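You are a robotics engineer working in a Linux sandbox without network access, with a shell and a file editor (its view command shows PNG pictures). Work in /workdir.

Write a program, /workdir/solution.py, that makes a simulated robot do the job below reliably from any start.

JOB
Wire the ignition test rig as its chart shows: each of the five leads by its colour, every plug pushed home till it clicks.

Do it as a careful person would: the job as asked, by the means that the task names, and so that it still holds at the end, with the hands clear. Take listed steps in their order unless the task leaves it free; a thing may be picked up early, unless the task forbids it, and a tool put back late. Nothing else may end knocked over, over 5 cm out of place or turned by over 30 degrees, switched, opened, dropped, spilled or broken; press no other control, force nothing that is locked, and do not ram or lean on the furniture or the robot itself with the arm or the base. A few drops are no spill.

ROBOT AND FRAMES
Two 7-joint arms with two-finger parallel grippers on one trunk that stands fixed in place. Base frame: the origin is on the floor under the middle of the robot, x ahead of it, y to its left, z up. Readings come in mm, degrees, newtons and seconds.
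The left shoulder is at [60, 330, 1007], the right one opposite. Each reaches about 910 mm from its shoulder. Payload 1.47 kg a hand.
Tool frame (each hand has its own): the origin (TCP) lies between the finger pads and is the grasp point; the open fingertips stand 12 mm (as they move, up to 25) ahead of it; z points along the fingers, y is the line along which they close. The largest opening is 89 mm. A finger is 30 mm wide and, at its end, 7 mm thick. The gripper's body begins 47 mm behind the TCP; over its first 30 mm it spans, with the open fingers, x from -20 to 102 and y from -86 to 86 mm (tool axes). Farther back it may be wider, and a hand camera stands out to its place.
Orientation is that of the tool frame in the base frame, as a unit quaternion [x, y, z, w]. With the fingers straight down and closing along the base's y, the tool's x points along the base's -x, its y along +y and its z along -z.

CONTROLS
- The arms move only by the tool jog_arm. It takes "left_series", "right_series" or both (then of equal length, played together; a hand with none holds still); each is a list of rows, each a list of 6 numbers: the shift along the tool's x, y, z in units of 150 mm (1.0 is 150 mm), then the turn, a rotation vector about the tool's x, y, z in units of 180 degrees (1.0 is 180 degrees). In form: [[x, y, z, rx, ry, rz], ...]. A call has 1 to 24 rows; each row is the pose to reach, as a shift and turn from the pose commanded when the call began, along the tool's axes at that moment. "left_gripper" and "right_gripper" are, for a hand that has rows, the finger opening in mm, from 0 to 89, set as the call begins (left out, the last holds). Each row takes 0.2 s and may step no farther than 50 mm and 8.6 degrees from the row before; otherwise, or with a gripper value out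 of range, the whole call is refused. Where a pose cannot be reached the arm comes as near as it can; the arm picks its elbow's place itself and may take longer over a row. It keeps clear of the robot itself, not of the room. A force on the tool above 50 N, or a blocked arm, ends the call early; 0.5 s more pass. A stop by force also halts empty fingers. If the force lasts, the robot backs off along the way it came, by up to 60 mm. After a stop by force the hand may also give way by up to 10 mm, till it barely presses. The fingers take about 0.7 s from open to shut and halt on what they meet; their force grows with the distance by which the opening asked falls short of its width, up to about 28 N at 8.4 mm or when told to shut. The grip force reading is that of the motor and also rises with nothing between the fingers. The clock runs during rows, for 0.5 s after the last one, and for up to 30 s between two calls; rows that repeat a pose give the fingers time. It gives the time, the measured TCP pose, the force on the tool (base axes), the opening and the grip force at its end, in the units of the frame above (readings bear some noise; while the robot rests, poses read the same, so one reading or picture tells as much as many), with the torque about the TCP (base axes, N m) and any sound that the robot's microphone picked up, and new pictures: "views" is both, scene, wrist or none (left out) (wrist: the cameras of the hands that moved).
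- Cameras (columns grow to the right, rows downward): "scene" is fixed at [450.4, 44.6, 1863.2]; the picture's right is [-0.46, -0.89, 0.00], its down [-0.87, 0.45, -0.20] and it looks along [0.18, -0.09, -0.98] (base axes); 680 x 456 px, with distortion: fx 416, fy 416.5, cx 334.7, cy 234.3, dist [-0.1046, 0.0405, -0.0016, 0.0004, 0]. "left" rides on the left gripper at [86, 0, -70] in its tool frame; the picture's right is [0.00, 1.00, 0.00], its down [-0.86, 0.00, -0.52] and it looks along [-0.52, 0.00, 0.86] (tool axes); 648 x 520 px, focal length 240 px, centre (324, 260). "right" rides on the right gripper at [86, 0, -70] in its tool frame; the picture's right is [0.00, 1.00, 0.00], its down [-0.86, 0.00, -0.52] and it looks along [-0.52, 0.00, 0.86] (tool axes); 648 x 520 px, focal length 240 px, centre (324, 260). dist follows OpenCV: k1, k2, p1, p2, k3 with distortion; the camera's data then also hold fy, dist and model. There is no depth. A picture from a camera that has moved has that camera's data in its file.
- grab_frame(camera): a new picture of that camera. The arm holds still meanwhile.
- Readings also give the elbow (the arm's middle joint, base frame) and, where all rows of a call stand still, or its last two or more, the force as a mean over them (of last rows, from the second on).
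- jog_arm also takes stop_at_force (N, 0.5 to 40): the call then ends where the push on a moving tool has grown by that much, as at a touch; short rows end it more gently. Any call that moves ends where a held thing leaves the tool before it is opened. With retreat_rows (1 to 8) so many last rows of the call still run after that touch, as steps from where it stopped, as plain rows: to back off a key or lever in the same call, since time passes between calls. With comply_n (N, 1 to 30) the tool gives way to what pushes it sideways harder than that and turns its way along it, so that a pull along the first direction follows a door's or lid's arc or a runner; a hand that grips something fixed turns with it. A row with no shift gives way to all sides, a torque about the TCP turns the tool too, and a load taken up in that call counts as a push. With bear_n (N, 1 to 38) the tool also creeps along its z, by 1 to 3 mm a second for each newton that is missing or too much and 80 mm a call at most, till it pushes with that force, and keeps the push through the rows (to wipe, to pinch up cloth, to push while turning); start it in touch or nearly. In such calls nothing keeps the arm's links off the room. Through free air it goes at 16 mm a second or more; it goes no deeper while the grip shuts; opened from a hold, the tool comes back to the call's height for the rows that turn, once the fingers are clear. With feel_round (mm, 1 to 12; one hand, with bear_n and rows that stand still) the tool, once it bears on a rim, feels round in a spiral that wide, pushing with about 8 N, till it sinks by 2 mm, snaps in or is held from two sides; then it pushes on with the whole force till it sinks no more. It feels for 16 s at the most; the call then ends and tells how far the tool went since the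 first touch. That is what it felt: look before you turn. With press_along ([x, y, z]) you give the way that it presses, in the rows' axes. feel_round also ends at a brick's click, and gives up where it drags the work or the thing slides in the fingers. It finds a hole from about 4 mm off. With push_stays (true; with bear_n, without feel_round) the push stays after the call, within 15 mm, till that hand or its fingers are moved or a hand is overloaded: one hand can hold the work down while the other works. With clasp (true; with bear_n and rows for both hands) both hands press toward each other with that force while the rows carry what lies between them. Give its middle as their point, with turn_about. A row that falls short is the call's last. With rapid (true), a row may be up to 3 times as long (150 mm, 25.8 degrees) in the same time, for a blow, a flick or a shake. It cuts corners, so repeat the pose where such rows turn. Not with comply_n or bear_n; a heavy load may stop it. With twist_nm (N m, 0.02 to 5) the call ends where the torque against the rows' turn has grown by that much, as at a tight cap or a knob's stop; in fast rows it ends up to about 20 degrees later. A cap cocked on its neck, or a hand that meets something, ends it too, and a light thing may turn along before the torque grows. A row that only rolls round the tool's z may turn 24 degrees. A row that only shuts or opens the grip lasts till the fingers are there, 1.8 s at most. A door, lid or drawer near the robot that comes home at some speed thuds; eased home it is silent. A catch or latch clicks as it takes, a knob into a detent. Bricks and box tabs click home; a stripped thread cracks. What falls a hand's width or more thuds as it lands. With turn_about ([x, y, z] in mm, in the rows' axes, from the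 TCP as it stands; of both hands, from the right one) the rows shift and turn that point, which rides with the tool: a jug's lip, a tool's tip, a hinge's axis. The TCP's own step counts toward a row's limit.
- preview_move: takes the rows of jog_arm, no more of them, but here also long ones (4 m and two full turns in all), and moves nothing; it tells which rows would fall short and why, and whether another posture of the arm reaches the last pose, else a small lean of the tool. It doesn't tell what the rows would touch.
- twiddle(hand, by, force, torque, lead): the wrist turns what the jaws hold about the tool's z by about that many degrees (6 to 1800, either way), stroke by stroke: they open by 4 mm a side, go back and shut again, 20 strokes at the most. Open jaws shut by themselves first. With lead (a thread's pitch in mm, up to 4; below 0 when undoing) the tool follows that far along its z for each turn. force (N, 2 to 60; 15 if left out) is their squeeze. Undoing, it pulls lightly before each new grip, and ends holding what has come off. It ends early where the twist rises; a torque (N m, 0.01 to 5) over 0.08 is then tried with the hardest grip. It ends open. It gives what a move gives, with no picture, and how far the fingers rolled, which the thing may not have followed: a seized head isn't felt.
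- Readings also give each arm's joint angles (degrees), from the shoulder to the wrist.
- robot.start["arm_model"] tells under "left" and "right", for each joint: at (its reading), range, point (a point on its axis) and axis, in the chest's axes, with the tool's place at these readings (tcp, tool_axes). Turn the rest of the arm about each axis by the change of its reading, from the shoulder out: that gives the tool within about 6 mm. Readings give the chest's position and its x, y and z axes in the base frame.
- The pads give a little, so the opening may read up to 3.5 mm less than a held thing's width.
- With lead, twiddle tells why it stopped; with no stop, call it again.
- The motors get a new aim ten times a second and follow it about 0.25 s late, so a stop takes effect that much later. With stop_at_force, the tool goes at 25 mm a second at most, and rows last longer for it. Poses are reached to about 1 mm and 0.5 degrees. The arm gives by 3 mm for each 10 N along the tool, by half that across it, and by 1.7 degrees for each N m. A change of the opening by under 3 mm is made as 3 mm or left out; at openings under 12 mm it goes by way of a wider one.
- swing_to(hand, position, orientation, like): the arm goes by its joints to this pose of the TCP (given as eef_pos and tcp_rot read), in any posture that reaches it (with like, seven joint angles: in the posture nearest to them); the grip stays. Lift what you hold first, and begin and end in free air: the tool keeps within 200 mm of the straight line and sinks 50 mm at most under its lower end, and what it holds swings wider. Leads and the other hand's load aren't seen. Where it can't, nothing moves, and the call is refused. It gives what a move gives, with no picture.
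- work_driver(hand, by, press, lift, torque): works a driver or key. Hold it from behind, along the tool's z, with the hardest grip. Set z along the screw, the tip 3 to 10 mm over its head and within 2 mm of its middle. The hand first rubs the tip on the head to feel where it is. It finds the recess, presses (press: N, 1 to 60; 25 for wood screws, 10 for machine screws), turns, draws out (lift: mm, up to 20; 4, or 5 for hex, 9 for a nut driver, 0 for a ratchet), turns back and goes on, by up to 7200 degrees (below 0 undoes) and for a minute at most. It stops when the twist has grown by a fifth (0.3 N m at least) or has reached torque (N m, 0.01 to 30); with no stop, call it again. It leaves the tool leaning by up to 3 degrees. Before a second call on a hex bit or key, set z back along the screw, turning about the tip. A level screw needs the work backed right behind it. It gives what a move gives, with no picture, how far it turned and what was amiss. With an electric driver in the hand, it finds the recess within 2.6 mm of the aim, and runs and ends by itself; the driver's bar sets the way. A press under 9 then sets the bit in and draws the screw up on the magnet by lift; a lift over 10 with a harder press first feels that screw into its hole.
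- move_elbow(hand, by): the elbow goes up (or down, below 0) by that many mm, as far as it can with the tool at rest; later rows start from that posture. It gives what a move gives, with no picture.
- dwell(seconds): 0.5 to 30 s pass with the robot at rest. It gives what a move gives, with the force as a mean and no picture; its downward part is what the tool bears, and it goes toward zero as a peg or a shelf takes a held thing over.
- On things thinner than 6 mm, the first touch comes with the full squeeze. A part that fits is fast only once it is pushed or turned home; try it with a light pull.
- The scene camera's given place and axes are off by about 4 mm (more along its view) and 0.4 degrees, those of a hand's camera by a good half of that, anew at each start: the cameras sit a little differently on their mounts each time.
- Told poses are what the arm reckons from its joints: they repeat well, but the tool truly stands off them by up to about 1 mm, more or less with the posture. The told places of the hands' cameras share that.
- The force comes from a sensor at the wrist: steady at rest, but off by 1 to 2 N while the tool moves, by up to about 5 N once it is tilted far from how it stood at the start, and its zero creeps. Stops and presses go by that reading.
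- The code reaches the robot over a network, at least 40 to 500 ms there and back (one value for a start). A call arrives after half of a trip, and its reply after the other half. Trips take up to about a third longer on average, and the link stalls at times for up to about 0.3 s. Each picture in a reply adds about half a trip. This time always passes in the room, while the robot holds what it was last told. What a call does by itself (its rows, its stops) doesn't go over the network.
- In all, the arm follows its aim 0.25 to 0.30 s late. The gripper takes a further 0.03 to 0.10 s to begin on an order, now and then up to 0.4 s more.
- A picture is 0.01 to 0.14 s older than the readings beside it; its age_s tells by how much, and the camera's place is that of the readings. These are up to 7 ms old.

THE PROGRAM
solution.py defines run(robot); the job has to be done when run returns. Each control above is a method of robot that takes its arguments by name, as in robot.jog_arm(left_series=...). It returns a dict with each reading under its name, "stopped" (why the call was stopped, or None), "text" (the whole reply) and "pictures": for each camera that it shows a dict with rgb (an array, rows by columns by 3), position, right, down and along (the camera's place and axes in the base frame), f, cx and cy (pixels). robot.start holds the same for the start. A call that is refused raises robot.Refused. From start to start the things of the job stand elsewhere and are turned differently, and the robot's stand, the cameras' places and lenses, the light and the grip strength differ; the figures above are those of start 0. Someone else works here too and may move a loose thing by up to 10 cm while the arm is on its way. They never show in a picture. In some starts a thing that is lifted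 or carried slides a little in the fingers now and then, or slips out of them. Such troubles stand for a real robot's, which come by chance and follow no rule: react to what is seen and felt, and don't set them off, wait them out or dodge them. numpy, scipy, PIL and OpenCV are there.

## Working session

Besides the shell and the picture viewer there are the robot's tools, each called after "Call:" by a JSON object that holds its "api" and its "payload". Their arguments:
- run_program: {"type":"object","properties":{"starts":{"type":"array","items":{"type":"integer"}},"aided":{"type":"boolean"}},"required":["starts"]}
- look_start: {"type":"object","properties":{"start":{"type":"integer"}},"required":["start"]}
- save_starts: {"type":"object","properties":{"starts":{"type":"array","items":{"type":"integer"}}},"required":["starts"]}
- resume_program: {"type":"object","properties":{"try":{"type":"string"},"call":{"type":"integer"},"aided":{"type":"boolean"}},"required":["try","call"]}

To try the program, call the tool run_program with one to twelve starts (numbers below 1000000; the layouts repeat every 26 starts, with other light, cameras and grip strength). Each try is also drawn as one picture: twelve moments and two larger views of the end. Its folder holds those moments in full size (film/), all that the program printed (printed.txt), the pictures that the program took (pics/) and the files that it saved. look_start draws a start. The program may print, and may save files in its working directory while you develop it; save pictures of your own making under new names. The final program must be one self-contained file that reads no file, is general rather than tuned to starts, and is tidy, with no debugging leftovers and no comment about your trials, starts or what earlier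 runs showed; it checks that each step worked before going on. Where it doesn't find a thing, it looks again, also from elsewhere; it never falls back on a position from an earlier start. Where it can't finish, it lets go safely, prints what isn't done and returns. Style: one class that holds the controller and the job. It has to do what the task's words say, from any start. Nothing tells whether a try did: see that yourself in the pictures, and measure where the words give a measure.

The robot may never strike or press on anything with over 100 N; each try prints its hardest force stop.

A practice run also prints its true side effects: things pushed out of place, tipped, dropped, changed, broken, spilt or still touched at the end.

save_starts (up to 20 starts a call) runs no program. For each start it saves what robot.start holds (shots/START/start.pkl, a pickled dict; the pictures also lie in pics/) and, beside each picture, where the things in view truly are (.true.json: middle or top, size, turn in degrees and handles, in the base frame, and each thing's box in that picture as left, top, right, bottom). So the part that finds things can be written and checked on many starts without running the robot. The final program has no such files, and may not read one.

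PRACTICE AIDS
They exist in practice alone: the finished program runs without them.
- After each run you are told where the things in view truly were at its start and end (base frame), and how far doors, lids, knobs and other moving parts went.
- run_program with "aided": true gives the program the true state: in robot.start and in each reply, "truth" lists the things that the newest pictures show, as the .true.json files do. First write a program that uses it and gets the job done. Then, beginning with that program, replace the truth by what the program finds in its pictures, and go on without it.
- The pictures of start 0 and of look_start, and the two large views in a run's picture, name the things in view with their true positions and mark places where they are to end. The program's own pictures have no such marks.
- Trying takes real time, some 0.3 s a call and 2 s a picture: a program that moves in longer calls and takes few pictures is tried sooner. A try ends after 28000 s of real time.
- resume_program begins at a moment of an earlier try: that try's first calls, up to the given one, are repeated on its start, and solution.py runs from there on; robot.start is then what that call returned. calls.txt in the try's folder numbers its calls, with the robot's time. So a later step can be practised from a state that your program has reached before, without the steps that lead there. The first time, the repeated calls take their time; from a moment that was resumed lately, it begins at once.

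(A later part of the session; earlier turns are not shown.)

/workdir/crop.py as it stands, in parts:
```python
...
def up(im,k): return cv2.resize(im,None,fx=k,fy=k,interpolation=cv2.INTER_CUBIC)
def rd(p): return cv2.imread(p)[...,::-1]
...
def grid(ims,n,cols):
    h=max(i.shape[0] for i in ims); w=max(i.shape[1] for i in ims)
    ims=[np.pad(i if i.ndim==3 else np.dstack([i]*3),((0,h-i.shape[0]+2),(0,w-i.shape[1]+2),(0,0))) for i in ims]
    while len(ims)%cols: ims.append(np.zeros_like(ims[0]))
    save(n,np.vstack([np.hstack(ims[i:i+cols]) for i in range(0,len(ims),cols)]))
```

```bash
cd /workdir; head -120 runs/010_start25/log.txt | cut -c1-250
```

```text
#1 t4 l [ 439.7  260.4 1030.    -0.     0.1   -0.1] F[0.1, -0.1, 0.1] o88.8 hand=left 
#2 t8 r [ 440.  -260.1 1030.6    0.1    0.1   -0. ] F[0.3, 0.1, -0.1] o88.8 hand=right 
> find_rig []
  #3 t10 l [479.2 170.6 930.4  -0.2  25.1   0. ] F[0.0, 0.2, 0.0] o88.8 | r [ 479.6 -169.6  929.2   -0.2   24.7    0. ] F[-0.1, 0.1, 0.2] o88.8 gripper=89.0 gripper=89.0 
  #4 pic left
  #5 pic right
< find_rig True
> calibrate []
  #6 t12 l [-149.6  169.1  189.1   -0.1   19.8   -0. ] F[0.0, 0.2, 0.0] o88.8 | r [-149.6 -169.6  190.     0.4   20.4   -0.1] F[0.1, 0.0, 0.3] o88.8  
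  #7 pic left
  #8 pic right
  #9 t14 l [-74.9 215.7 100.3   8.   22.2   0.1] F[-0.1, 0.0, 0.3] o88.8 | r [ -75.7 -215.8   99.9   -8.3   21.6   -0.1] F[0.0, 0.0, 0.3] o88.8  
  #10 pic left
  #11 pic right
  #12 t17 l [-119.7  149.9  115.6   40.3    0.1   -0. ] F[0.0, -0.1, -0.1] o88.8 | r [-120.3 -150.1  115.3  -39.9    0.     0.3] F[0.0, 0.0, 0.1] o88.8  
  #13 pic left
  #14 pic right
  #15 t20 l [-99.9 229.9 105.1  85.   -0.1   0.1] F[0.0, 0.2, 0.1] o88.8 | r [ -99.8 -230.3  104.6  -85.     0.2    0.1] F[0.1, 0.2, 0.0] o88.8  
  #16 pic left
  #17 pic right
  #18 t24 l [-129.7  190.   129.3    5.     0.1   -0.1] F[0.0, 0.2, -0.2] o88.8 | r [-130.4 -189.5  130.6   -4.9   -0.1    0.1] F[0.3, 0.1, 0.1] o88.8  
  #19 pic left
  #20 pic right
< calibrate True (array([-4.8, -0.2,  4.7,  0.5, -0.4, -0.5, -0.2, -1.3, -0.5, -7. ,  0.1, -0.1,  0.2,  0.4,  0.5,  0.2,  0.5,  0.7, -1.8, -0.1, -0. ,  0.1]), [8, 9, 5, 5, 5, 5, 2, 1, 4, 5], np.float64(0.10438474179563041)) {'left': array([674. ,  62
> read_chart []
  #21 t29 l [-79.2 129.4 360.    0.   55.   -0. ] F[0.0, 0.3, 0.0] o88.8 | r [ -79.7 -130.5  359.9   -0.1   54.9   -0.2] F[0.0, 0.0, -0.1] o88.8  
  #22 pic left
  #23 pic right
< read_chart True
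> survey [[-150 190 240 5 0 0]]
  #24 t34 l [-150.6  189.8  240.8    5.    -0.4    0.2] F[-0.2, 0.2, -0.1] o23.7 | r [-149.3 -189.1  239.8   -5.1   -0.1    0.2] F[0.2, 0.1, 0.0] o23.7 gripper=24.0 gripper=24.0 
  #25 pic left
  #26 pic right
  #27 pic left
  #28 pic right
< survey [red(-129,372,88 q0.86 c[0, 0]) red(-139,-74,-91 q0.82 c[0, 0]) yellow(-74,313,93 q0.85 c[0, 0]) yellow(-41,-70,-84 q0.84 c[0, 0]) green(-88,177,93 q0.78 c[0, 47]) green(-56,-273,-86 q0.74 c[0, 0]) blue(-191,70,93 q0.83 c[0, 0]) blue(-159,-4
= seated [] bench [-316. -478.  120.  588.]
> carry_out [{plug=green(-56,-273,-86 q0.74 c[0, 0]) hand=right socket=5 roll=0 tow=[] cost=8.7}]
  > pick_up [right green(-56,-273,-86 q0.74 c[0, 0])]
    > hover [right green(-56,-273,-86 q0.74 c[0, 0])]
      #29 t39 l [-274.3  357.9  258.2   10.1    0.2   -0. ] F[0.1, 0.1, 0.0] o18.9 | r [ -65.2 -267.9  104.4  -85.9    0.3    5.1] F[0.4, 0.1, 0.1] o18.9 gripper=19.0 gripper=19.0 
      #30 pic right
    < hover [green(-57,-272,-86 q0.85 c[0, 0]) {hand=right pose=[ -59.  -266.5   26.6  -86.     0.     5. ] held=[-6.   0.  20.2] opening=19 cost=2.2}]
    #31 t41 r [ -61.  -266.3   46.2  -85.9   -0.1    4.9] F[0.0, -0.2, 0.2] o18.9 gripper=19.0 
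    #32 t44 r [ -58.5 -265.9   25.3  -85.9   -0.1    4.9] F[0.2, 0.0, 0.5] o18.9 t_force=2.5 
    #33 t46 r [ -58.4 -265.9   25.3  -85.9   -0.1    4.9] F[0.1, -0.2, 0.3] o18.9  
    #34 t47 r [ -58.5 -265.9   25.3  -85.9   -0.1    4.9] F[0.1, 0.1, 0.1] o12.8 gripper=0.0 
  < pick_up [-6.   0.  20.6]
  #35 t64 r [-55.  -15.9  64.   -0.1  -0.1   0.1] F[0.1, -0.4, -0.1] o12.8 t_force=6 
  > push_home [right [-6.   0.  20.6] 5 0]
    #36 t65 r [-43.  -16.7  57.7  -0.1   0.2  -0.2] F[0.2, -0.2, -0.5] o12.8  
    #37 t67 r [-41.  -15.5  57.4   0.4  -0.2   0.1] F[0.1, 0.0, 0.0] o12.8  
    #38 pic right
    #39 t70 r [-27.5 -16.1  56.1  -0.2  -0.3  -0.2] F[0.7, 0.1, -0.3] o12.8 t_force=8 
    #40 t73 r [-21.7 -16.   56.3  -0.2  -1.1  -0.8] F[-0.1, -0.5, -0.6] o12.8 t_force=22 ['heard: snap']
  < push_home True
  #41 t74 r [-21.7 -16.   56.3  -0.2  -1.1  -0.8] F[0.2, -0.1, 0.1] o21.6 gripper=22.0 
  #42 t76 r [-20.6 -14.1 125.1  -0.2  -1.1  -0.8] F[0.2, -0.2, 0.0] o21.6  
< carry_out None
> survey [[-150 190 240 5 0 0]]
  #43 t78 l [-150.9  190.   240.     5.    -0.    -0.1] F[0.0, -0.1, 0.1] o23.7 | r [-149.8 -191.   238.8   -5.     0.1   -0.1] F[0.4, 0.0, 0.1] o24.3 gripper=24.0 gripper=24.0 
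  #44 pic left
  #45 pic right
< survey [red(-129,372,89 q0.86 c[0, 0]) red(-139,-74,-90 q0.83 c[0, 0]) yellow(-74,312,94 q0.86 c[0, 0]) yellow(-41,-70,-84 q0.84 c[0, 0]) green(-93,198,115 q0.75 c[0, 11]) blue(-192,70,94 q0.83 c[0, 0]) blue(-159,-421,-85 q0.82 c[0, 0]) black(-231,
= seated [5] bench [-316. -478.  120.  588.]
> carry_out [{plug=green(-93,198,115 q0.75 c[0, 11]) hand=left socket=1 roll=0 tow=[] cost=3.9}]
  > pick_up [left green(-93,198,115 q0.75 c[0, 11])]
    > hover [left green(-93,198,115 q0.75 c[0, 11])]
      #46 t84 l [-90.4 192.9 102.7 115.1  -0.1   0.2] F[0.1, -0.1, 0.1] o23.7 | r [-274.1 -483.7  258.4  -10.    -0.1    0.3] F[0.4, -0.3, 0.1] o24.3 gripper=24.0 gripper=24.0 
      #47 pic left
    < hover [green(-94,198,115 q0.88 c[0, 0]) {hand=left pose=[-91.6 193.   25.2 115.    0.    0. ] held=[-6.   0.  18.7] opening=24 cost=1.0}]
    #48 t85 l [-91.8 192.8  45.5 115.2   0.2  -0.1] F[0.2, 0.4, 0.3] o23.7 gripper=24.0 
    #49 t88 l [-91.4 193.4  24.9 114.6   0.2  -0. ] F[0.3, 0.4, 0.5] o23.7 t_force=2.5 
    #50 t90 l [-91.3 193.5  24.9 114.6   0.2  -0.1] F[0.0, -0.1, 0.4] o23.7  
    #51 t91 l [-91.3 193.5  24.9 114.6   0.2  -0.1] F[0.1, 0.2, 0.5] o12.8 gripper=0.0 
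  < pick_up [-6.   0.  19.1]
  #52 t101 l [-55.1 215.7  61.9   0.3  -0.   -0.3] F[0.0, -0.2, -0.1] o12.8 t_force=6 
  > push_home [left [-6.   0.  19.1] 1 0]
    #53 t103 l [-43.3 214.8  56.2  -0.3  -0.1   0.3] F[0.1, -0.1, 0.2] o12.8  
    #54 t104 l [-40.9 214.4  56.    0.3   0.3  -0. ] F[0.0, 0.1, 0.1] o12.8  
    #55 pic left
    #56 t108 l [-25.4 215.1  55.4   0.1  -0.5  -0.3] F[-5.9, 0.2, 0.3] o12.8 t_force=8 
    #57 t110 l [-19.  215.   55.3   0.1  -1.1  -0.1] F[-23.2, 3.3, 6.7] o12.8 t_force=22 ['heard: snap']
  < push_home True
  #58 t113 l [-19.  215.   55.3   0.1  -1.1  -0.1] F[0.1, 0.2, 0.2] o22.4 gripper=22.0 
  #59 t114 l [-10.  215.1 126.2   0.1  -0.3  -0.1] F[0.0, -0.1, 0.3] o22.4  
< carry_out None
> survey [[-150 190 240 5 0 0]]
  #60 t117 l [-150.7  190.9  239.1    4.6   -0.     0. ] F[0.2, -0.1, 0.4] o22.4 | r [-150.1 -189.3  239.8   -5.1    0.1   -0.1] F[0.1, -0.6, 0.2] o24.3 gripper=24.0 gripper=24.0 
  #61 pic left
  #62 pic right
< survey [red(-129,371,88 q0.86 c[0, 0]) red(-139,-74,-90 q0.82 c[0, 0]) yellow(-74,312,94 q0.86 c[0, 0]) yellow(-41,-69,-83 q0.84 c[0, 0]) blue(-192,70,94 q0.82 c[0, 0]) blue(-159,-420,-85 q0.82 c[0, 0]) black(-286,-447,0 q0.78? c[0, 0]) black(-231,
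= seated [1, 5] bench [-316. -478.  120.  588.]
> carry_out [{plug=red(-139,-74,-90 q0.82 c[0, 0]) hand=right socket=9 roll=0 tow=[] cost=9.5}]
  > pick_up [right red(-139,-74,-90 q0.82 c[0, 0])]
    > hover [right red(-139,-74,-90 q0.82 c[0, 0])]
      #63 t122 l [-274.8  356.9  259.1   10.3    0.2   -0.1] F[0.3, -0.1, 0.3] o22.4 | r [-139.7  -68.2  103.2  -90.     0.2   -0.2] F[0.0, -0.1, 0.3] o24.3 gripper=24.0 gripper=24.0 
      #64 pic right
    < hover [red(-139,-75,-89 q0.84 c[0, 0]) {hand=right pose=[-139.4  -68.8   25.2  -89.     0.     0. ] held=[-6.   0.  18.7] opening=24 cost=0.7}]
    #65 t124 r [-139.7  -68.    45.2  -88.8   -0.3    0.2] F[0.0, -0.3, 0.1] o24.3 gripper=24.0 
    #66 t127 r [-139.2  -69.4   24.3  -88.8   -0.    -0.2] F[-0.3, -0.4, 0.8] o24.3 t_force=2.5 
    #67 t128 r [-139.2  -69.4   24.3  -88.8   -0.    -0.2] F[-0.1, -0.4, 0.7] o24.3  
    #68 t130 r [-139.1  -69.4   24.5  -88.8   -0.    -0.2] F[0.2, -0.5, 0.8] o12.8 gripper=0.0 
  < pick_up [-6.   0.  19.1]
  #69 t146 r [ -55.9 -307.4   61.9   -0.3    0.3    0.1] F[0.1, -0.1, 0.2] o12.8 t_force=6 
  > push_home [right [-6.   0.  19.1] 9 0]
    #70 t148 r [ -42.9 -306.8   56.5    0.3   -0.1   -0.3] F[0.2, -0.3, 0.2] o12.8  
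    #71 t149 r [ -41.2 -307.2   55.4    0.3   -0.1    0.3] F[0.0, -0.2, 0.1] o12.8  
    #72 pic right
    #73 t153 r [ -26.  -307.1   55.1   -0.3   -0.3   -0.3] F[0.2, -0.3, -0.1] o12.8 t_force=8 
    #74 t156 r [ -20.3 -307.2   55.5   -0.3   -1.1   -0.7] F[-18.9, -4.0, 6.3] o12.8 t_force=22 ['heard: snap']
  < push_home True
  #75 t158 r [ -20.5 -307.3   55.5   -0.3   -1.3   -0.8] F[0.2, -0.2, 0.4] o21.6 gripper=22.0 
  #76 t159 r [ -12.3 -306.1  124.9   -0.3   -0.5   -0.6] F[0.1, -0.2, 0.2] o21.6  
< carry_out None
> survey [[-150 190 240 5 0 0]]
  #77 t161 l [-150.3  189.9  239.9    5.    -0.     0. ] F[-0.2, 0.0, 0.4] o22.4 | r [-150.5 -190.7  239.9   -5.    -0.     0.1] F[0.1, -0.4, 0.5] o24.3 gripper=24.0 gripper=24.0 
  #78 pic left
  #79 pic right
< survey [red(-160,76,81 q0.83 c[0, 0]) yellow(-74,312,94 q0.86 c[0, 0]) yellow(-41,-70,-83 q0.84 c[0, 0]) blue(-192,69,94 q0.83 c[0, 0]) blue(-159,-420,-85 q0.83 c[0, 0]) black(-231,260,91 q0.77 c[0, 0]) black(-286,-447,0 q0.77? c[0, 0])]
```

View /workdir/runs/010_start25/film.png

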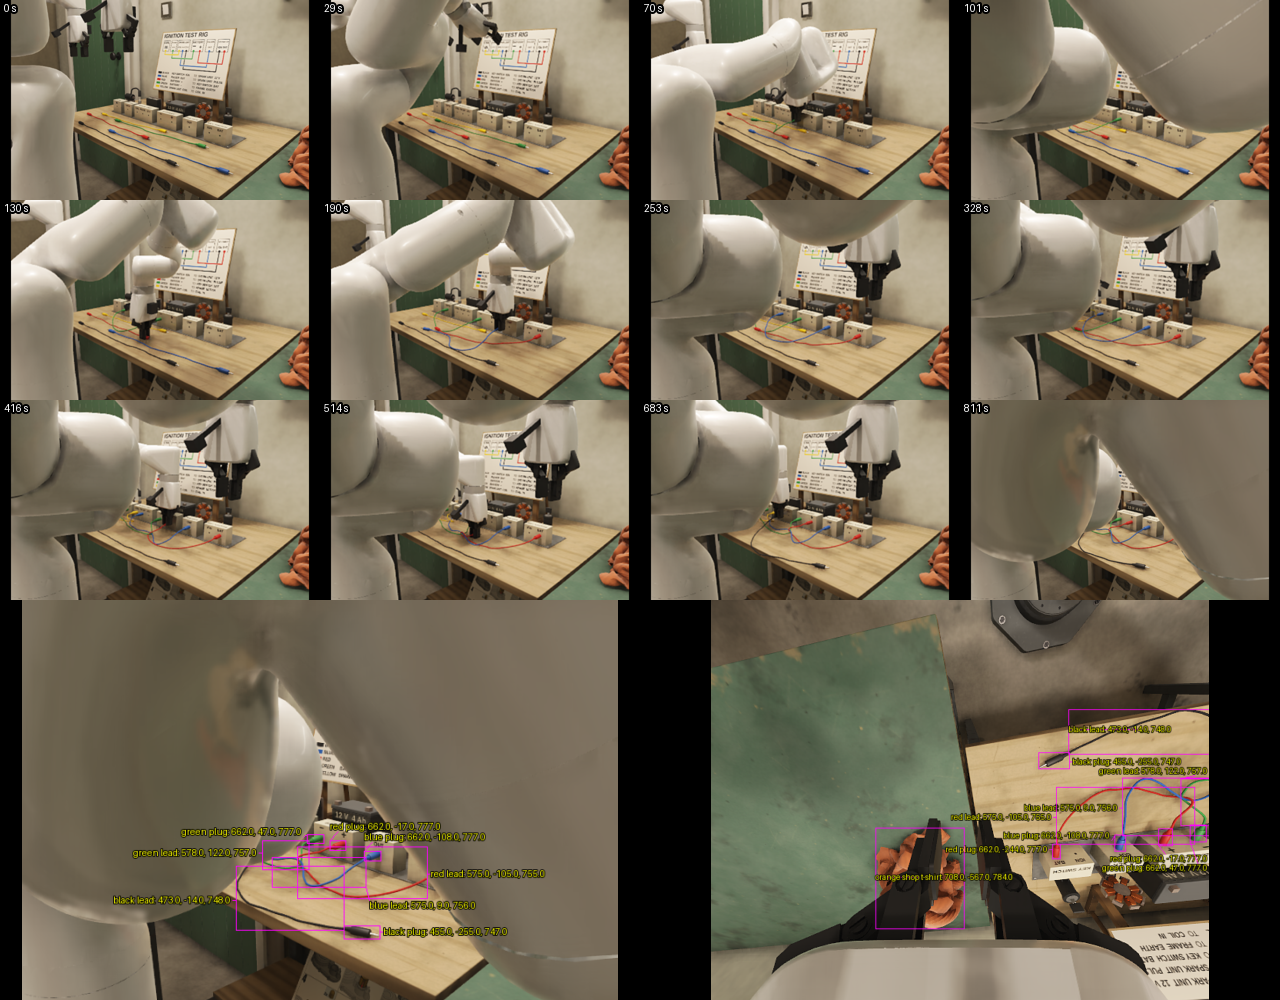

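```bash
cd /workdir && cat > summ.py <<'EOF'
import sys,re,glob
def summ(path,full=False):
    L=open(path+'/log.txt').read().split('\n'); out=[]; cur=None; last=''; t=0; n=0
    for l in L:
        s=l.strip()
        m=re.match(r'#(\d+) t(\d+)',s)
        if m: t=int(m[2]); n=int(m[1])
        if s.startswith('> carry_out'):
            m=re.search(r'plug=(\w+\(.*?\)) hand=(\w+) socket=(\d+) roll=(\S+) tow=(\[.?)',s)
            cur=[f"#{n} t{t} {m[1]} {m[2][0]}>{m[3]} r{m[4]}"+(' TOW' if m[5]!='[]' else '')] if m else [f'#{n} t{t} '+s[:100]]; out.append(cur); continue
        if s.startswith('< carry_out'): cur=None; continue
        if cur is None:
            if s.startswith('< survey') and (full or s=='< survey []'): out.append([s[:330]])
            elif any(k in s for k in('heard','stopped','short','Trace','Error','File','check_seats','unplug')): out.append([s[:200]])
            continue
        if s.startswith('< hover'):
            m=re.search(r'(q[\d.]+\?? c\[.*?\]).*?(pose=\[(.*?)\]|None)',s)
            cur.append('H:'+m[1]+(' FAIL' if m[2]=='None' else (f' L{float(m[3].split()[-1]):.0f}' if float(m[3].split()[-1]) else '')))
        elif s.startswith('> comb'): cur.append('COMB')
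        elif s.startswith('< pick_up'): cur.append('P:'+re.sub(r'\s+',' ',s[10:]))
        elif s.startswith('< inspect'): cur.append('I:'+re.sub(r'\s+',' ',s[10:]))
        elif s.startswith('> put_down'): cur.append('DOWN')
        elif s.startswith('> unplug'): cur.append('UNPLUG')
        elif s.startswith('< push_home'): cur.append('OK' if 'True' in s else 'MISS')
        elif m:
            if 'l_round' in s: cur.append('feel')
            if 'left the tool' in s: cur.append('LOST')
            if 'pop' in s: cur.append('POP')
            if 'thud' in s: cur.append('THUD')
            if 'short' in s: cur.append('SHORT')
            if 'gripper=0.0' in s and ' o12.8' not in s and ' o13' not in s and ' o12.4' not in s: cur.append(re.search(r' o[\d.]+',s)[0])
            if 'stopped' in s and 'left the tool' not in s: cur.append('STOP('+s[s.index('stopped'):][:60]+')')
        elif s.startswith('!'): cur.append(s)
    print('==',path,'t',t)
    for c in out: print(' ',' '.join(c))
if __name__=='__main__':
    for a in sys.argv[1:]:
        if a=='-f': continue
        for p in sorted(glob.glob(f'/workdir/runs/{a}')): summ(p,'-f' in sys.argv)
EOF
python3 summ.py '010_*'; grep -h "= seated" runs/010_start3/log.txt | head -1
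```

```text
== /workdir/runs/010_start25 t 811
  #24 t34 green(-56,-273,-86 q0.74 c[0, 0]) r>5 r0 H:q0.85 c[0, 0] L5 P:[-6. 0. 20.6] OK
  #43 t78 green(-93,198,115 q0.75 c[0, 11]) l>1 r0 H:q0.88 c[0, 0] P:[-6. 0. 19.1] OK
  #60 t117 red(-139,-74,-90 q0.82 c[0, 0]) r>9 r0 H:q0.84 c[0, 0] P:[-6. 0. 19.1] OK
  #77 t161 blue(-159,-420,-85 q0.83 c[0, 0]) r>7 r0 H:q0.87 c[0, 0] P:[-6. 0. 19.1] OK
  #94 t204 blue(-192,118,91 q0.84 c[0, 0]) l>3 r0 H:q0.88 c[0, 0] P:[-6. 0. 19.1] OK
  #111 t242 yellow(-74,313,94 q0.86 c[0, 0]) l>0 r0 TOW H:q0.89 c[0, 0] P:[-6. 0. 19.1] OK
  #129 t302 yellow(-95,13,-56 q0.85 c[0, 0]) l>2 r0 H:q0.88 c[0, 0] P:[-6. 0. 19.1] OK
  #149 t353 red(-160,73,91 q0.76 c[19, 74]) l>6 r0 H:q0.75? c[0, 76] P:[-6. 0. 22.7] feel STOP(stopped in row 3 (left hand): it sank and bears again, or is) feel STOP(stopped in row 3 (left hand): it sank and bears again, or is) MISS DOWN
  #178 t438 red(-108,-75,-4 q0.83 c[0, 0]) l>6 r0 H:q0.86 c[0, 0] P:[-6. 0. 19.1] feel feel STOP(stopped in row 3 (left hand): it sank and bears again, or is) MISS DOWN
  #207 t520 red(-94,-89,-9 q0.83 c[0, 0]) l>6 r0 H:q0.86 c[0, 0] P:[-6. 0. 19.1] feel STOP(stopped in row 3 (left hand): it sank and bears again, or is) feel STOP(stopped in row 3 (left hand): it sank and bears again, or is) MISS DOWN
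  #236 t597 red(-96,-102,-16 q0.81 c[0, 0]) l>6 r0 H:q0.87 c[0, 0] P:[-6. 0. 19.1] feel OK
  #254 t649 black(-285,-447,0 q0.77? c[0, 0]) r>8 r0 H:q0.77? c[0, 0] FAIL P:None
  #259 t656 black(-231,260,91 q0.78 c[0, 0]) l>4 r0 H:q0.81 c[0, 0] P:[-6. 0. 19.1] OK
  #276 t699 black(-286,-447,0 q0.77? c[0, 0]) r>8 r0 H:q0.77? c[0, 0] FAIL P:None
  #281 t706 black(-286,-447,0 q0.77? c[0, 0]) r>8 r0 H:q0.77? c[0, 0] FAIL P:None
  #286 t712 black(-285,-447,0 q0.77? c[0, 0]) r>8 r0 H:q0.77? c[0, 0] FAIL P:None
  #291 t719 black(-286,-447,0 q0.77? c[0, 0]) r>8 r0 H:q0.77? c[0, 0] FAIL P:None
  #296 t726 black(-285,-447,0 q0.77? c[0, 0]) r>8 r0 H:q0.77? c[0, 0] FAIL P:None
  #301 t732 black(-286,-447,0 q0.77? c[0, 0]) r>8 r0 H:q0.77? c[0, 0] FAIL P:None
  #306 t739 black(-286,-447,0 q0.78? c[0, 0]) r>8 r0 H:q0.78? c[0, 0] FAIL P:None
  #311 t746 black(-286,-447,0 q0.77? c[0, 0]) r>8 r0 H:q0.77? c[0, 0] FAIL P:None
  #316 t752 black(-286,-447,0 q0.77? c[0, 0]) r>8 r0 H:q0.77? c[0, 0] FAIL P:None
  #321 t759 black(-286,-447,0 q0.78? c[0, 0]) r>8 r0 H:q0.78? c[0, 0] FAIL P:None
  #326 t766 black(-286,-447,0 q0.78? c[0, 0]) r>8 r0 H:q0.78? c[0, 0] FAIL P:None
  #331 t772 black(-285,-447,0 q0.77? c[0, 0]) r>8 r0 H:q0.77? c[0, 0] FAIL P:None
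  #336 t779 black(-285,-447,0 q0.77? c[0, 0]) r>8 r0 H:q0.77? c[0, 0] FAIL P:None
  #341 t785 black(-286,-447,0 q0.78? c[0, 0]) r>8 r0 H:q0.78? c[0, 0] FAIL P:None
  #346 t792 black(-286,-447,0 q0.78? c[0, 0]) r>8 r0 H:q0.78? c[0, 0] FAIL P:None
  #351 t799 black(-286,-447,0 q0.78? c[0, 0]) r>8 r0 H:q0.78? c[0, 0] FAIL P:None
  #356 t805 black(-285,-447,0 q0.77? c[0, 0]) r>8 r0 H:q0.77? c[0, 0] FAIL P:None
== /workdir/runs/010_start3 t 806
  #24 t37 green(-85,122,94 q0.78 c[0, 0]) l>1 r0 H:q0.88 c[0, 0] P:[-6. 0. 19.1] OK
  #43 t80 red(-187,438,98 q0.86 c[0, 0]) l>6 r0 H:q0.87 c[0, 0] P:[-6. 0. 19.1] OK
  #61 t139 blue(-134,-375,-66 q0.83 c[0, 0]) r>7 r0 H:q0.87 c[0, 0] P:[-6. 0. 19.1] OK
  #78 t182 red(-111,-33,-106 q0.74 c[42, 114]) r>9 r0 H:q0.74 c[0, 157] P:None
  #87 t200 blue(-159,78,66 q0.83 c[125, 13]) l>3 r0 H:q0.88 c[125, 12] P:[-6. 0. 23.3] OK
  #104 t239 red(-95,-32,-78 q0.80 c[0, 0]) r>9 r0 H:q0.84 c[0, 0] P:[-6. 0. 19.1] OK
  #121 t286 black(-192,324,88 q0.75 c[0, 0]) l>4 r0 H:q0.85 c[0, 0] P:[-6. 0. 19.1] OK
  #138 t333 black(-221,-270,-65 q0.79 c[0, 0]) r>8 r0 H:q0.79 c[0, 0] P:[-6. 0. 19.1] OK
  #155 t374 yellow(-53,363,89 q0.85 c[0, 0]) l>0 r0 H:q0.88 c[0, 0] L-5 P:[-6. 0. 20.6] OK
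  #172 t414 yellow(-67,8,-59 q0.86 c[0, 0]) l>2 r0 H:q0.88 c[0, 0] P:[-6. 0. 19.1] OK
  #189 t455 green(-120,-177,-73 q0.68 c[140, 51]) l>5 r0 SHORT H:q0.68 c[140, 51] FAIL P:None
  #193 t463 green(-121,-177,-73 q0.68 c[145, 54]) l>5 r0 H:q0.68 c[145, 54] FAIL P:None
  #198 t471 green(-121,-177,-73 q0.69 c[149, 56]) l>5 r0 H:q0.46 c[170, 62] COMB H:q0.69 c[163, 43] FAIL P:None
  #215 t511 green(-135,-165,-86 q0.56? c[123, 61]) r>5 r0 H:q0.62? c[176, 45] COMB H:q0.61 c[58, 0] P:None
  #232 t543 green(-139,-181,-98 q0.78 c[136, 0]) r>5 r0 H:q0.70? c[183, 0] P:None
  #241 t559 green(-143,-181,-101 q0.81 c[163, 0]) r>5 r0 H:q0.80 c[227, 0] P:None
  #250 t575 green(-143,-180,-101 q0.80 c[155, 0]) r>5 r0 H:q0.80 c[229, 0] P:None
  #259 t592 green(-143,-180,-102 q0.81 c[151, 0]) r>5 r0 H:q0.82 c[233, 0] P:None
  #268 t608 green(-144,-180,-102 q0.81 c[147, 0]) r>5 r0 H:q0.81 c[230, 0] P:None
  #277 t625 green(-145,-179,-103 q0.82 c[161, 0]) r>5 r0 H:q0.82 c[228, 0] P:None
  #286 t641 green(-146,-179,-103 q0.83 c[171, 0]) r>5 r0 H:q0.84 c[226, 0] P:None
  #295 t658 green(-146,-179,-104 q0.84 c[180, 0]) r>5 r0 H:q0.83 c[229, 0] P:None
  #304 t674 green(-147,-178,-103 q0.84 c[176, 0]) r>5 r0 H:q0.84 c[207, 0] P:None
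  #313 t690 green(-147,-178,-104 q0.83 c[183, 0]) r>5 r0 H:q0.84 c[224, 0] P:None
  #322 t707 green(-147,-179,-104 q0.84 c[182, 0]) r>5 r0 H:q0.84 c[221, 0] P:None
  #331 t723 green(-147,-179,-104 q0.84 c[189, 0]) r>5 r0 H:q0.85 c[229, 0] P:None
  #340 t740 green(-147,-179,-103 q0.83 c[186, 0]) r>5 r0 H:q0.84 c[234, 0] P:None
  #349 t756 green(-147,-179,-103 q0.83 c[174, 0]) r>5 r0 H:q0.84 c[223, 0] P:None
  #358 t773 green(-147,-179,-103 q0.83 c[176, 0]) r>5 r0 H:q0.85 c[212, 0] P:None
  #367 t789 green(-146,-179,-103 q0.83 c[158, 0]) r>5 r0 H:q0.85 c[202, 0] P:None
= seated [] bench [-290. -478.  120.  484.]
```

```bash
cd /workdir && awk '/#15[3-9] |#16[0-9] |#17[0-2] |#18[5-9] |#19[0-9] |#21[6-9] |#22[0-6] |#24[5-9] |#25[0-1] /' runs/010_start25/log.txt | cut -c1-290; ls runs/010_start25/pics | sed -n 1,400p | grep png | tr '\n' ' ' | cut -c1-1500
```

```text
      #153 pic left
    #154 t360 l [-159.7   68.7   45.2   90.    -0.2   -0.3] F[0.4, 0.0, 0.1] o24.3 gripper=24.0 
    #155 t362 l [-160.3   68.8   29.2   90.     0.2    0.1] F[0.4, -0.1, 0.7] o24.3 t_force=2.5 
    #156 t363 l [-160.3   68.8   29.2   90.     0.2    0.1] F[0.6, 0.2, 0.6] o24.3  
    #157 t365 l [-160.3   68.8   29.2   90.     0.2    0. ] F[0.4, 0.1, 0.4] o12.8 gripper=0.0 
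  #158 t377 l [-54.8 -79.8  65.9   0.3  -0.2  -0.1] F[0.0, 0.4, 0.2] o12.8 t_force=6 
    #159 t379 l [-43.7 -79.7  59.5  -0.4   0.5  -0.1] F[0.1, -0.1, 0.4] o12.8  
    #160 t380 l [-41.1 -80.5  59.9   0.1  -0.5  -0.1] F[-0.1, 0.4, 0.2] o12.8  
    #161 pic left
    #162 t383 l [-34.5 -80.7  58.9   0.   -0.6   0.1] F[0.2, 0.1, 0.6] o12.8 t_force=8 
    #163 t393 l [-26.  -79.8  56.9   0.3  -4.1  -0.3] F[-0.9, -0.3, 0.1] o12.8 bear_n=10 l_round=5 s_along=[-1, 0, 0] ['the left tool went since the first touch: [8.3, 1.2, -3.0]', 'stopped in row 3 (left hand): it sank and bears again, or is held from two sides; the commanded pose is now 
    #164 t396 l [-24.2 -80.2  56.7   0.2  -4.6   0.4] F[-0.8, 0.0, 1.3] o12.8 t_force=22 
    #165 t398 l [-40.6 -79.9  56.    0.3  -4.1  -0.2] F[0.6, 0.1, 0.2] o12.8  
    #166 t399 l [-43.  -79.9  59.9   0.1  -0.1  -0.1] F[0.1, 0.3, 0.4] o12.8  
    #167 t400 l [-41.  -80.   58.9  -0.3   0.2   0.3] F[0.4, -0.1, 0.4] o12.8  
    #168 pic left
    #169 t403 l [-34.6 -80.8  58.9   0.    0.1   0.1] F[-0.5, 0.1, 0.1] o12.8 t_force=8 
    #170 t416 l [-26.3 -80.   56.4   0.2  -3.3   0.1] F[-0.1, 0.0, 0.1] o12.8 bear_n=10 l_round=5 s_along=[-1, 0, 0] ['the left tool went since the first touch: [8.0, 0.5, -3.3]', 'stopped in row 3 (left hand): it sank and bears again, or is held from two sides; the commanded pose is now t
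    #171 t418 l [-25.8 -80.4  56.5   0.2  -3.8   0.5] F[-1.1, -1.2, 0.4] o12.8 t_force=22 
    #172 t420 l [-40.9 -79.2  55.9   0.4  -3.3   0.1] F[0.5, 0.4, 0.4] o12.8  
    #185 t447 l [-113.9  -76.6   24.6    0.1   -0.1   -0.1] F[0.5, -0.1, 0.4] o24.8  
    #186 t449 l [-113.9  -76.6   24.7    0.1   -0.1   -0.1] F[0.3, 0.2, 0.2] o12.8 gripper=0.0 
  #187 t456 l [-55.5 -80.4  62.1   0.1   0.3   0.3] F[0.2, 0.3, -0.1] o12.8 t_force=6 
    #188 t457 l [-42.9 -79.2  56.7   0.1  -0.   -0.1] F[0.0, 0.4, 0.1] o12.8  
    #189 t459 l [-41.4 -80.7  55.6   0.   -0.   -0.1] F[0.3, 0.6, 0.2] o12.8  
    #190 pic left
    #191 t461 l [-33.2 -80.3  56.1  -0.4  -0.5  -0. ] F[-0.4, 0.3, 0.1] o12.8 t_force=8 
    #192 t479 l [-28.7 -78.1  57.9  -0.4  -1.1  -3.9] F[-5.6, -2.8, -1.2] o12.8 bear_n=10 l_round=5 s_along=[-1, 0, 0] ['the left tool went since the first touch: [4.4, 2.4, 2.0]']
    #193 t481 l [-28.2 -78.6  58.2  -0.4  -2.2  -3.4] F[-0.5, 0.1, -0.8] o12.8 t_force=22 
    #194 t483 l [-41.7 -78.6  57.8  -0.4  -2.2  -3.4] F[0.3, 0.4, 0.3] o12.8  
    #195 t484 l [-42.8 -80.1  56.4   0.1  -0.   -0.2] F[0.3, 0.2, 0.3] o12.8  
    #196 t486 l [-41.2 -79.7  56.    0.1   0.3   0.2] F[0.2, 0.4, 0.0] o12.8  
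    #197 pic left
    #198 t488 l [-32.5 -80.2  56.6  -0.3  -0.5   0.3] F[-0.2, 0.4, 0.4] o12.8 t_force=8 
    #199 t498 l [-27.8 -78.7  59.3  -2.6  -3.6   0.9] F[-1.1, -0.1, 0.7] o12.8 bear_n=10 l_round=5 s_along=[-1, 0, 0] ['the left tool went since the first touch: [4.7, 1.7, 2.8]', 'stopped in row 3 (left hand): it sank and bears again, or is held from two sides; the commanded pose is now t
  #216 t539 l [-55.3 -79.6  62.8   0.1  -0.    0. ] F[0.6, 0.4, 0.1] o12.8 t_force=6 
    #217 t540 l [-42.9 -80.4  55.3   0.1  -0.    0. ] F[0.4, 0.3, 0.3] o12.8  
    #218 t542 l [-40.7 -79.5  56.3  -0.4  -0.    0.1] F[0.5, 0.5, 0.0] o12.8  
    #219 pic left
    #220 t544 l [-33.2 -80.9  56.6   0.   -0.3   0.2] F[0.3, 0.5, 0.5] o12.8 t_force=8 
    #221 t554 l [-29.1 -78.8  60.1  -1.9  -3.2   0.5] F[-1.8, 0.1, 0.8] o12.8 bear_n=10 l_round=5 s_along=[-1, 0, 0] ['the left tool went since the first touch: [3.9, 1.5, 3.1]', 'stopped in row 3 (left hand): it sank and bears again, or is held from two sides; the commanded pose is now th
    #222 t557 l [-28.8 -79.2  60.4  -1.7  -3.8   0.6] F[-1.8, 1.0, 1.6] o12.8 t_force=22 
    #223 t558 l [-40.4 -78.7  59.9  -1.7  -3.1   0.6] F[0.7, 0.3, 0.1] o12.8  
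    #224 t560 l [-43.4 -80.2  55.9  -0.2  -0.3  -0. ] F[0.6, 0.2, -0.1] o12.8  
    #225 t561 l [-40.7 -79.8  55.6   0.4   0.1  -0.3] F[0.6, 0.2, 0.1] o12.8  
    #226 pic left
  #245 t616 l [-55.  -80.   62.   -0.1  -0.1  -0.2] F[0.6, -0.1, -0.3] o12.8 t_force=6 
    #246 t618 l [-43.  -80.   56.   -0.1   0.2   0.2] F[0.5, -0.1, 0.0] o12.8  
    #247 t619 l [-41.1 -80.1  56.1  -0.1  -0.2  -0.2] F[0.7, 0.2, -0.1] o12.8  
    #248 pic left
    #249 t622 l [-32.6 -80.5  56.6   0.5   0.2   0.2] F[0.4, 0.3, -0.1] o12.8 t_force=8 
    #250 t639 l [-27.5 -79.4  57.6  -0.2  -1.6  -1. ] F[-11.3, 5.4, 1.7] o12.8 bear_n=10 l_round=5 s_along=[-1, 0, 0] ['the left tool went since the first touch: [2.8, 0.9, 0.3]']
    #251 t643 l [-17.1 -79.9  54.   -0.1  -2.3  -0.6] F[-18.9, 7.5, -0.1] o12.8 t_force=22 ['heard: snap']
000_left.png 000_right.png 000_scene.png 005_left.png 006_right.png 008_left.png 009_right.png 012_left.png 013_right.png 015_left.png 016_right.png 019_left.png 020_right.png 022_left.png 023_right.png 026_left.png 027_right.png 029_left.png 030_right.png 031_left.png 033_right.png 035_right.png 046_right.png 054_left.png 055_right.png 058_left.png 068_left.png 076_left.png 077_right.png 080_right.png 090_right.png 097_left.png 098_right.png 101_right.png 110_right.png 117_left.png 118_right.png 120_left.png 130_left.png 137_left.png 138_right.png 140_left.png 152_left.png 158_left.png 159_right.png 163_left.png 174_left.png 181_left.png 182_right.png 184_left.png 193_left.png 201_left.png 213_left.png 214_right.png 217_left.png 225_left.png 233_left.png 246_left.png 247_right.png 249_left.png 258_left.png 265_left.png 277_left.png 278_right.png 280_left.png 289_left.png 297_left.png 298_right.png 300_right.png 302_left.png 303_right.png 305_left.png 314_left.png 320_left.png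 321_right.png 323_right.png 325_left.png 326_right.png 328_right.png 330_left.png 331_right.png 333_right.png 335_left.png 336_right.png 339_right.png 341_left.png 342_right.png 344_right.png 346_left.png 347_right.png 349_right.png 351_left.png 352_right.png 354_right.png 356_left.png 357_right.png 359_right.png 361_left.png 362_right.png 364_right.png 367_left.png 368_right.png 370_right.png 372_left.png 373_right.png 375_right.png 377_left.png 378_right.png 380_right.png 382_left.png 383_right.png 38
```

```bash
cd /workdir && awk '/#8[1-6] |#19[0-9] |#20[0-9] |#21[0-4] |#23[3-9] |#240 /' runs/010_start3/log.txt | grep -v pic | cut -c1-330
```

```text
      #81 t188 l [-222.4  407.2  260.7    9.6    0.     0.5] F[-0.2, -0.3, 0.6] o24.5 | r [-109.7  -27.4  103.3 -106.4    0.3   -0.4] F[0.4, 0.2, -0.1] o24.5 gripper=24.0 gripper=24.0 
    #83 t190 r [-110.3  -29.7   45.  -105.7   -0.1    0.1] F[0.1, 0.3, 0.1] o24.5 gripper=24.0 
    #84 t193 r [-108.6  -29.4   31.9 -105.7   -0.1    0.1] F[0.4, -0.2, 1.8] o24.5 t_force=2.5 
    #85 t194 r [-108.6  -29.4   31.9 -105.7   -0.1    0.1] F[0.6, -0.2, 1.5] o24.5 gripper=24.0 
    #86 t196 r [-109.6  -29.4  124.1 -105.7   -0.1    0.1] F[0.2, 0.2, -0.1] o24.5  
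      #192 t460 l [-124.2 -169.2  144.4  -72.9    0.1    0.1] F[0.5, -0.2, 0.5] o24.5 | r [-224.7 -433.3  259.8   -9.9    0.2   -0.1] F[0.4, -0.2, 0.1] o24.5 gripper=24.0 gripper=24.0 ['left hand out of reach, approached as far as the arm can: row 10 (row 10: joint 7 at its end (1 is at the shoulder); short by 3.0 mm and 1.0 deg
  #193 t463 l [-152.2  190.5  240.3    5.5    0.1    0.1] F[0.6, 0.1, 0.5] o24.5 | r [-149.8 -190.5  240.    -4.9   -0.2   -0.1] F[0.3, -0.2, 0.2] o24.5 gripper=24.0 gripper=24.0 
      #196 t468 l [-123.2 -171.7  103.7  -73.2   -0.    -0.3] F[0.8, -0.2, 0.3] o24.5 | r [-225.5 -433.   260.4   -9.9   -0.     0.1] F[0.2, 0.0, 0.2] o24.5 gripper=24.0 gripper=24.0 
  #198 t471 l [-150.4  190.4  239.6    5.     0.3   -0.4] F[0.7, -0.6, 0.5] o24.5 | r [-149.3 -190.2  239.4   -5.2    0.    -0.1] F[0.2, 0.0, 0.1] o24.5 gripper=24.0 gripper=24.0 
      #201 t476 l [-123.5 -171.1  101.4  -72.9   -0.4   -0. ] F[0.6, -0.3, 0.4] o24.5 | r [-225.8 -433.   259.9   -9.9   -0.2   -0. ] F[0.4, 0.0, 0.0] o24.5 gripper=24.0 gripper=24.0 
      #203 t478 l [-140.6 -131.    60.4  -69.2    0.2   -0. ] F[1.0, -0.2, 0.1] o24.5  
      #204 t482 l [-121.4 -173.1   31.5  -68.5   -0.1   -0.1] F[2.0, 1.8, 1.2] o24.5 t_force=4 
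      #205 t484 l [-122.6 -173.7   99.8  -68.6   -0.2    0. ] F[2.6, 1.3, -1.7] o24.8  
      #206 t486 l [-125.9 -172.3  104.5  -69.3    0.2   -0.1] F[0.6, 0.0, 0.6] o24.5 | r [-225.1 -433.7  259.9   -9.9   -0.2    0.1] F[0.4, 0.1, 0.1] o24.5 gripper=24.0 gripper=24.0 
      #208 t492 l [-131.7 -167.6  123.8  104.4    0.3   -0. ] F[0.8, -0.2, 0.5] o24.5 | r [-225.8 -433.2  260.8   -9.9    0.2   -0.2] F[0.4, 0.0, 0.2] o24.5 gripper=24.0 gripper=24.0 
      #209 t497 l [-137.2 -162.4  142.3  269.6   -0.1    0.1] F[0.5, -0.3, 0.1] o24.5 gripper=24.0 
      #210 t499 l [-137.7 -162.4  102.9  278.1    0.1   -0.1] F[1.0, -0.3, 0.4] o24.5 gripper=24.0 
      #212 t505 l [-136.8 -173.6  141.6  104.4   -0.1    0.2] F[0.9, 0.1, 0.4] o24.5 | r [-225.6 -433.3  259.7  -10.4   -0.2    0.1] F[0.4, 0.1, -0.1] o24.5 gripper=24.0 gripper=24.0 
      #213 t506 l [-135.6 -173.8  103.2   95.9    0.2   -0.2] F[0.7, -0.1, 0.5] o24.5 gripper=24.0 
      #235 t548 l [-222.3  407.8  259.7    9.9   -0.2    0.2] F[1.0, -0.2, 0.6] o24.5 | r [-139.8 -174.3  102.6  -97.9   -0.1   -0.2] F[0.3, 0.1, 0.1] o24.5 gripper=24.0 gripper=24.0 
    #237 t550 r [-138.9 -176.4   45.9  -94.9   -0.2    0.2] F[0.3, 0.2, -0.1] o24.5 gripper=24.0 
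    #238 t552 r [-138.7 -175.2   31.   -94.9    0.2    0. ] F[0.0, -0.1, 2.6] o24.5 t_force=2.5 
    #239 t554 r [-138.7 -175.2   31.   -94.9    0.2    0. ] F[-0.1, -0.1, 2.7] o24.5 gripper=24.0 
    #240 t556 r [-138.9 -175.6  124.8  -94.9    0.2   -0.2] F[0.4, 0.2, 0.0] o24.5  
```

```bash
cd /workdir && cat > see.py <<'EOF'
from crop import *
import re
def picmap(run):
    f=[x for x in sorted(glob.glob(f'/workdir/runs/{run}/pics/*.png'),key=lambda p:(int(p.split('/')[-1].split('_')[0]),p)) if not x.split('/')[-1].startswith('000')]
    n=[int(m[1]) for m in re.finditer(r'#(\d+) pic',open(f'/workdir/runs/{run}/log.txt').read())]
    return dict(zip(n,f))
def near(m,n): return m[min(k for k in m if k>=n)] if n<=max(m) else m[max(m)]
if __name__=='__main__':
    # see.py cols zoom box run:n,n,n ...
    cols=int(sys.argv[1]); k=float(sys.argv[2]); box=None if sys.argv[3]=='-' else [int(v) for v in sys.argv[3].split(',')]
    ims=[]
    for a in sys.argv[4:]:
        run,ns=a.split(':'); m=picmap(run)
        for n in ns.split(','):
            im=rd(near(m,int(n)))[::-1,::-1]
            if box: im=im[box[1]:box[3],box[0]:box[2]]
            im=np.ascontiguousarray(up(im,k) if k!=1 else im); cv2.putText(im,f'{run[9:]}:{n}',(4,14),0,0.5,(255,255,0),1); ims.append(im)
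    grid(ims,'a',cols)
EOF
python3 see.py 4 2 224,60,424,330 010_start25:153,161,190,197,219,248 010_start3:82,236
```

```text
(no output)
```

View /workdir/v/a.png

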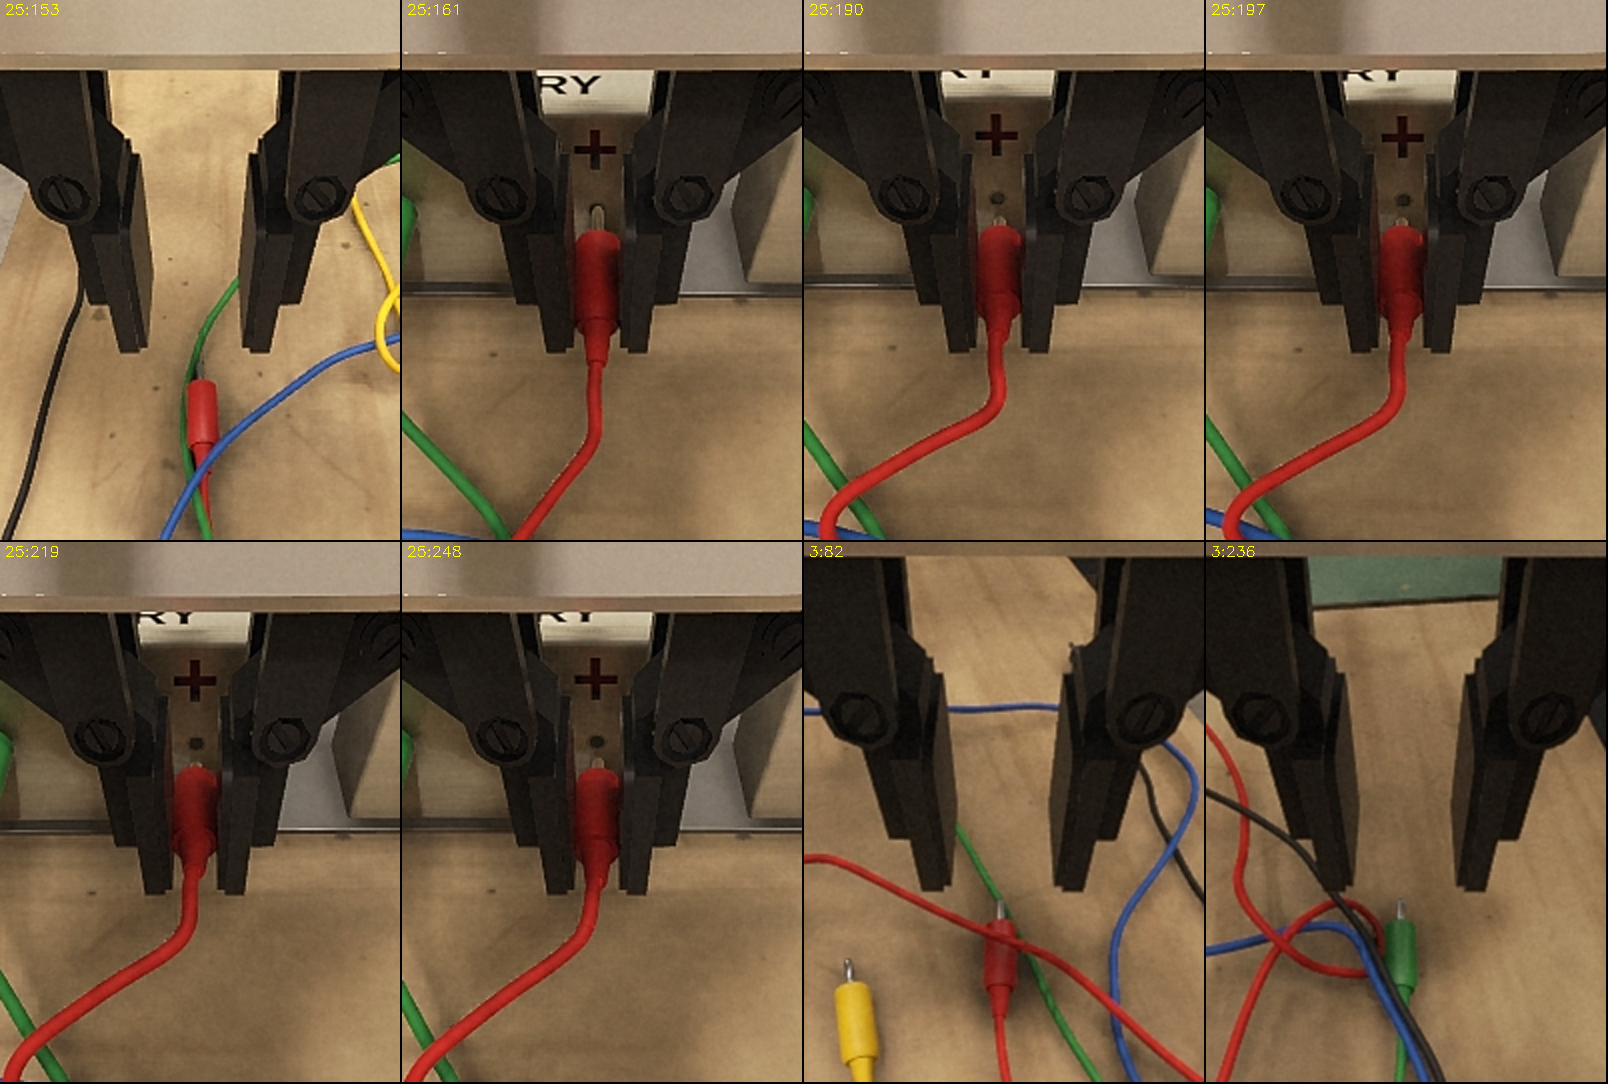

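```bash
cd /workdir && cat > inh.py <<'EOF'
from see import *
def prepics(run):
    m=picmap(run); out=[]; col=None; inpush=False
    for l in open(f'/workdir/runs/{run}/log.txt'):
        s=l.strip()
        if s.startswith('> carry_out'): col=re.search(r'plug=(\w+)',s)[1]
        if s.startswith('> push_home'): inpush=True; held=np.array(re.search(r'\[(?:left|right) \[(.*?)\]',s)[1].split(),float)
        if s.startswith('< push_home'): inpush=False
        k=re.match(r'#(\d+) pic (\w+)',s)
        if k and inpush: out.append((int(k[1]),k[2],col,held,m[int(k[1])]))
    return out
if __name__=='__main__':
    ims=[]
    for run in sys.argv[1:]:
        for n,h,c,held,f in prepics(run):
            im=np.ascontiguousarray(up(rd(f)[::-1,::-1][145:265,298:350],3)); cv2.putText(im,f'{n}{h[0]}',(4,14),0,0.5,(255,255,0),1); ims.append(im)
    grid(ims,'a',12)
EOF
python3 inh.py 010_start25 010_start3
```

```text
(no output)
```

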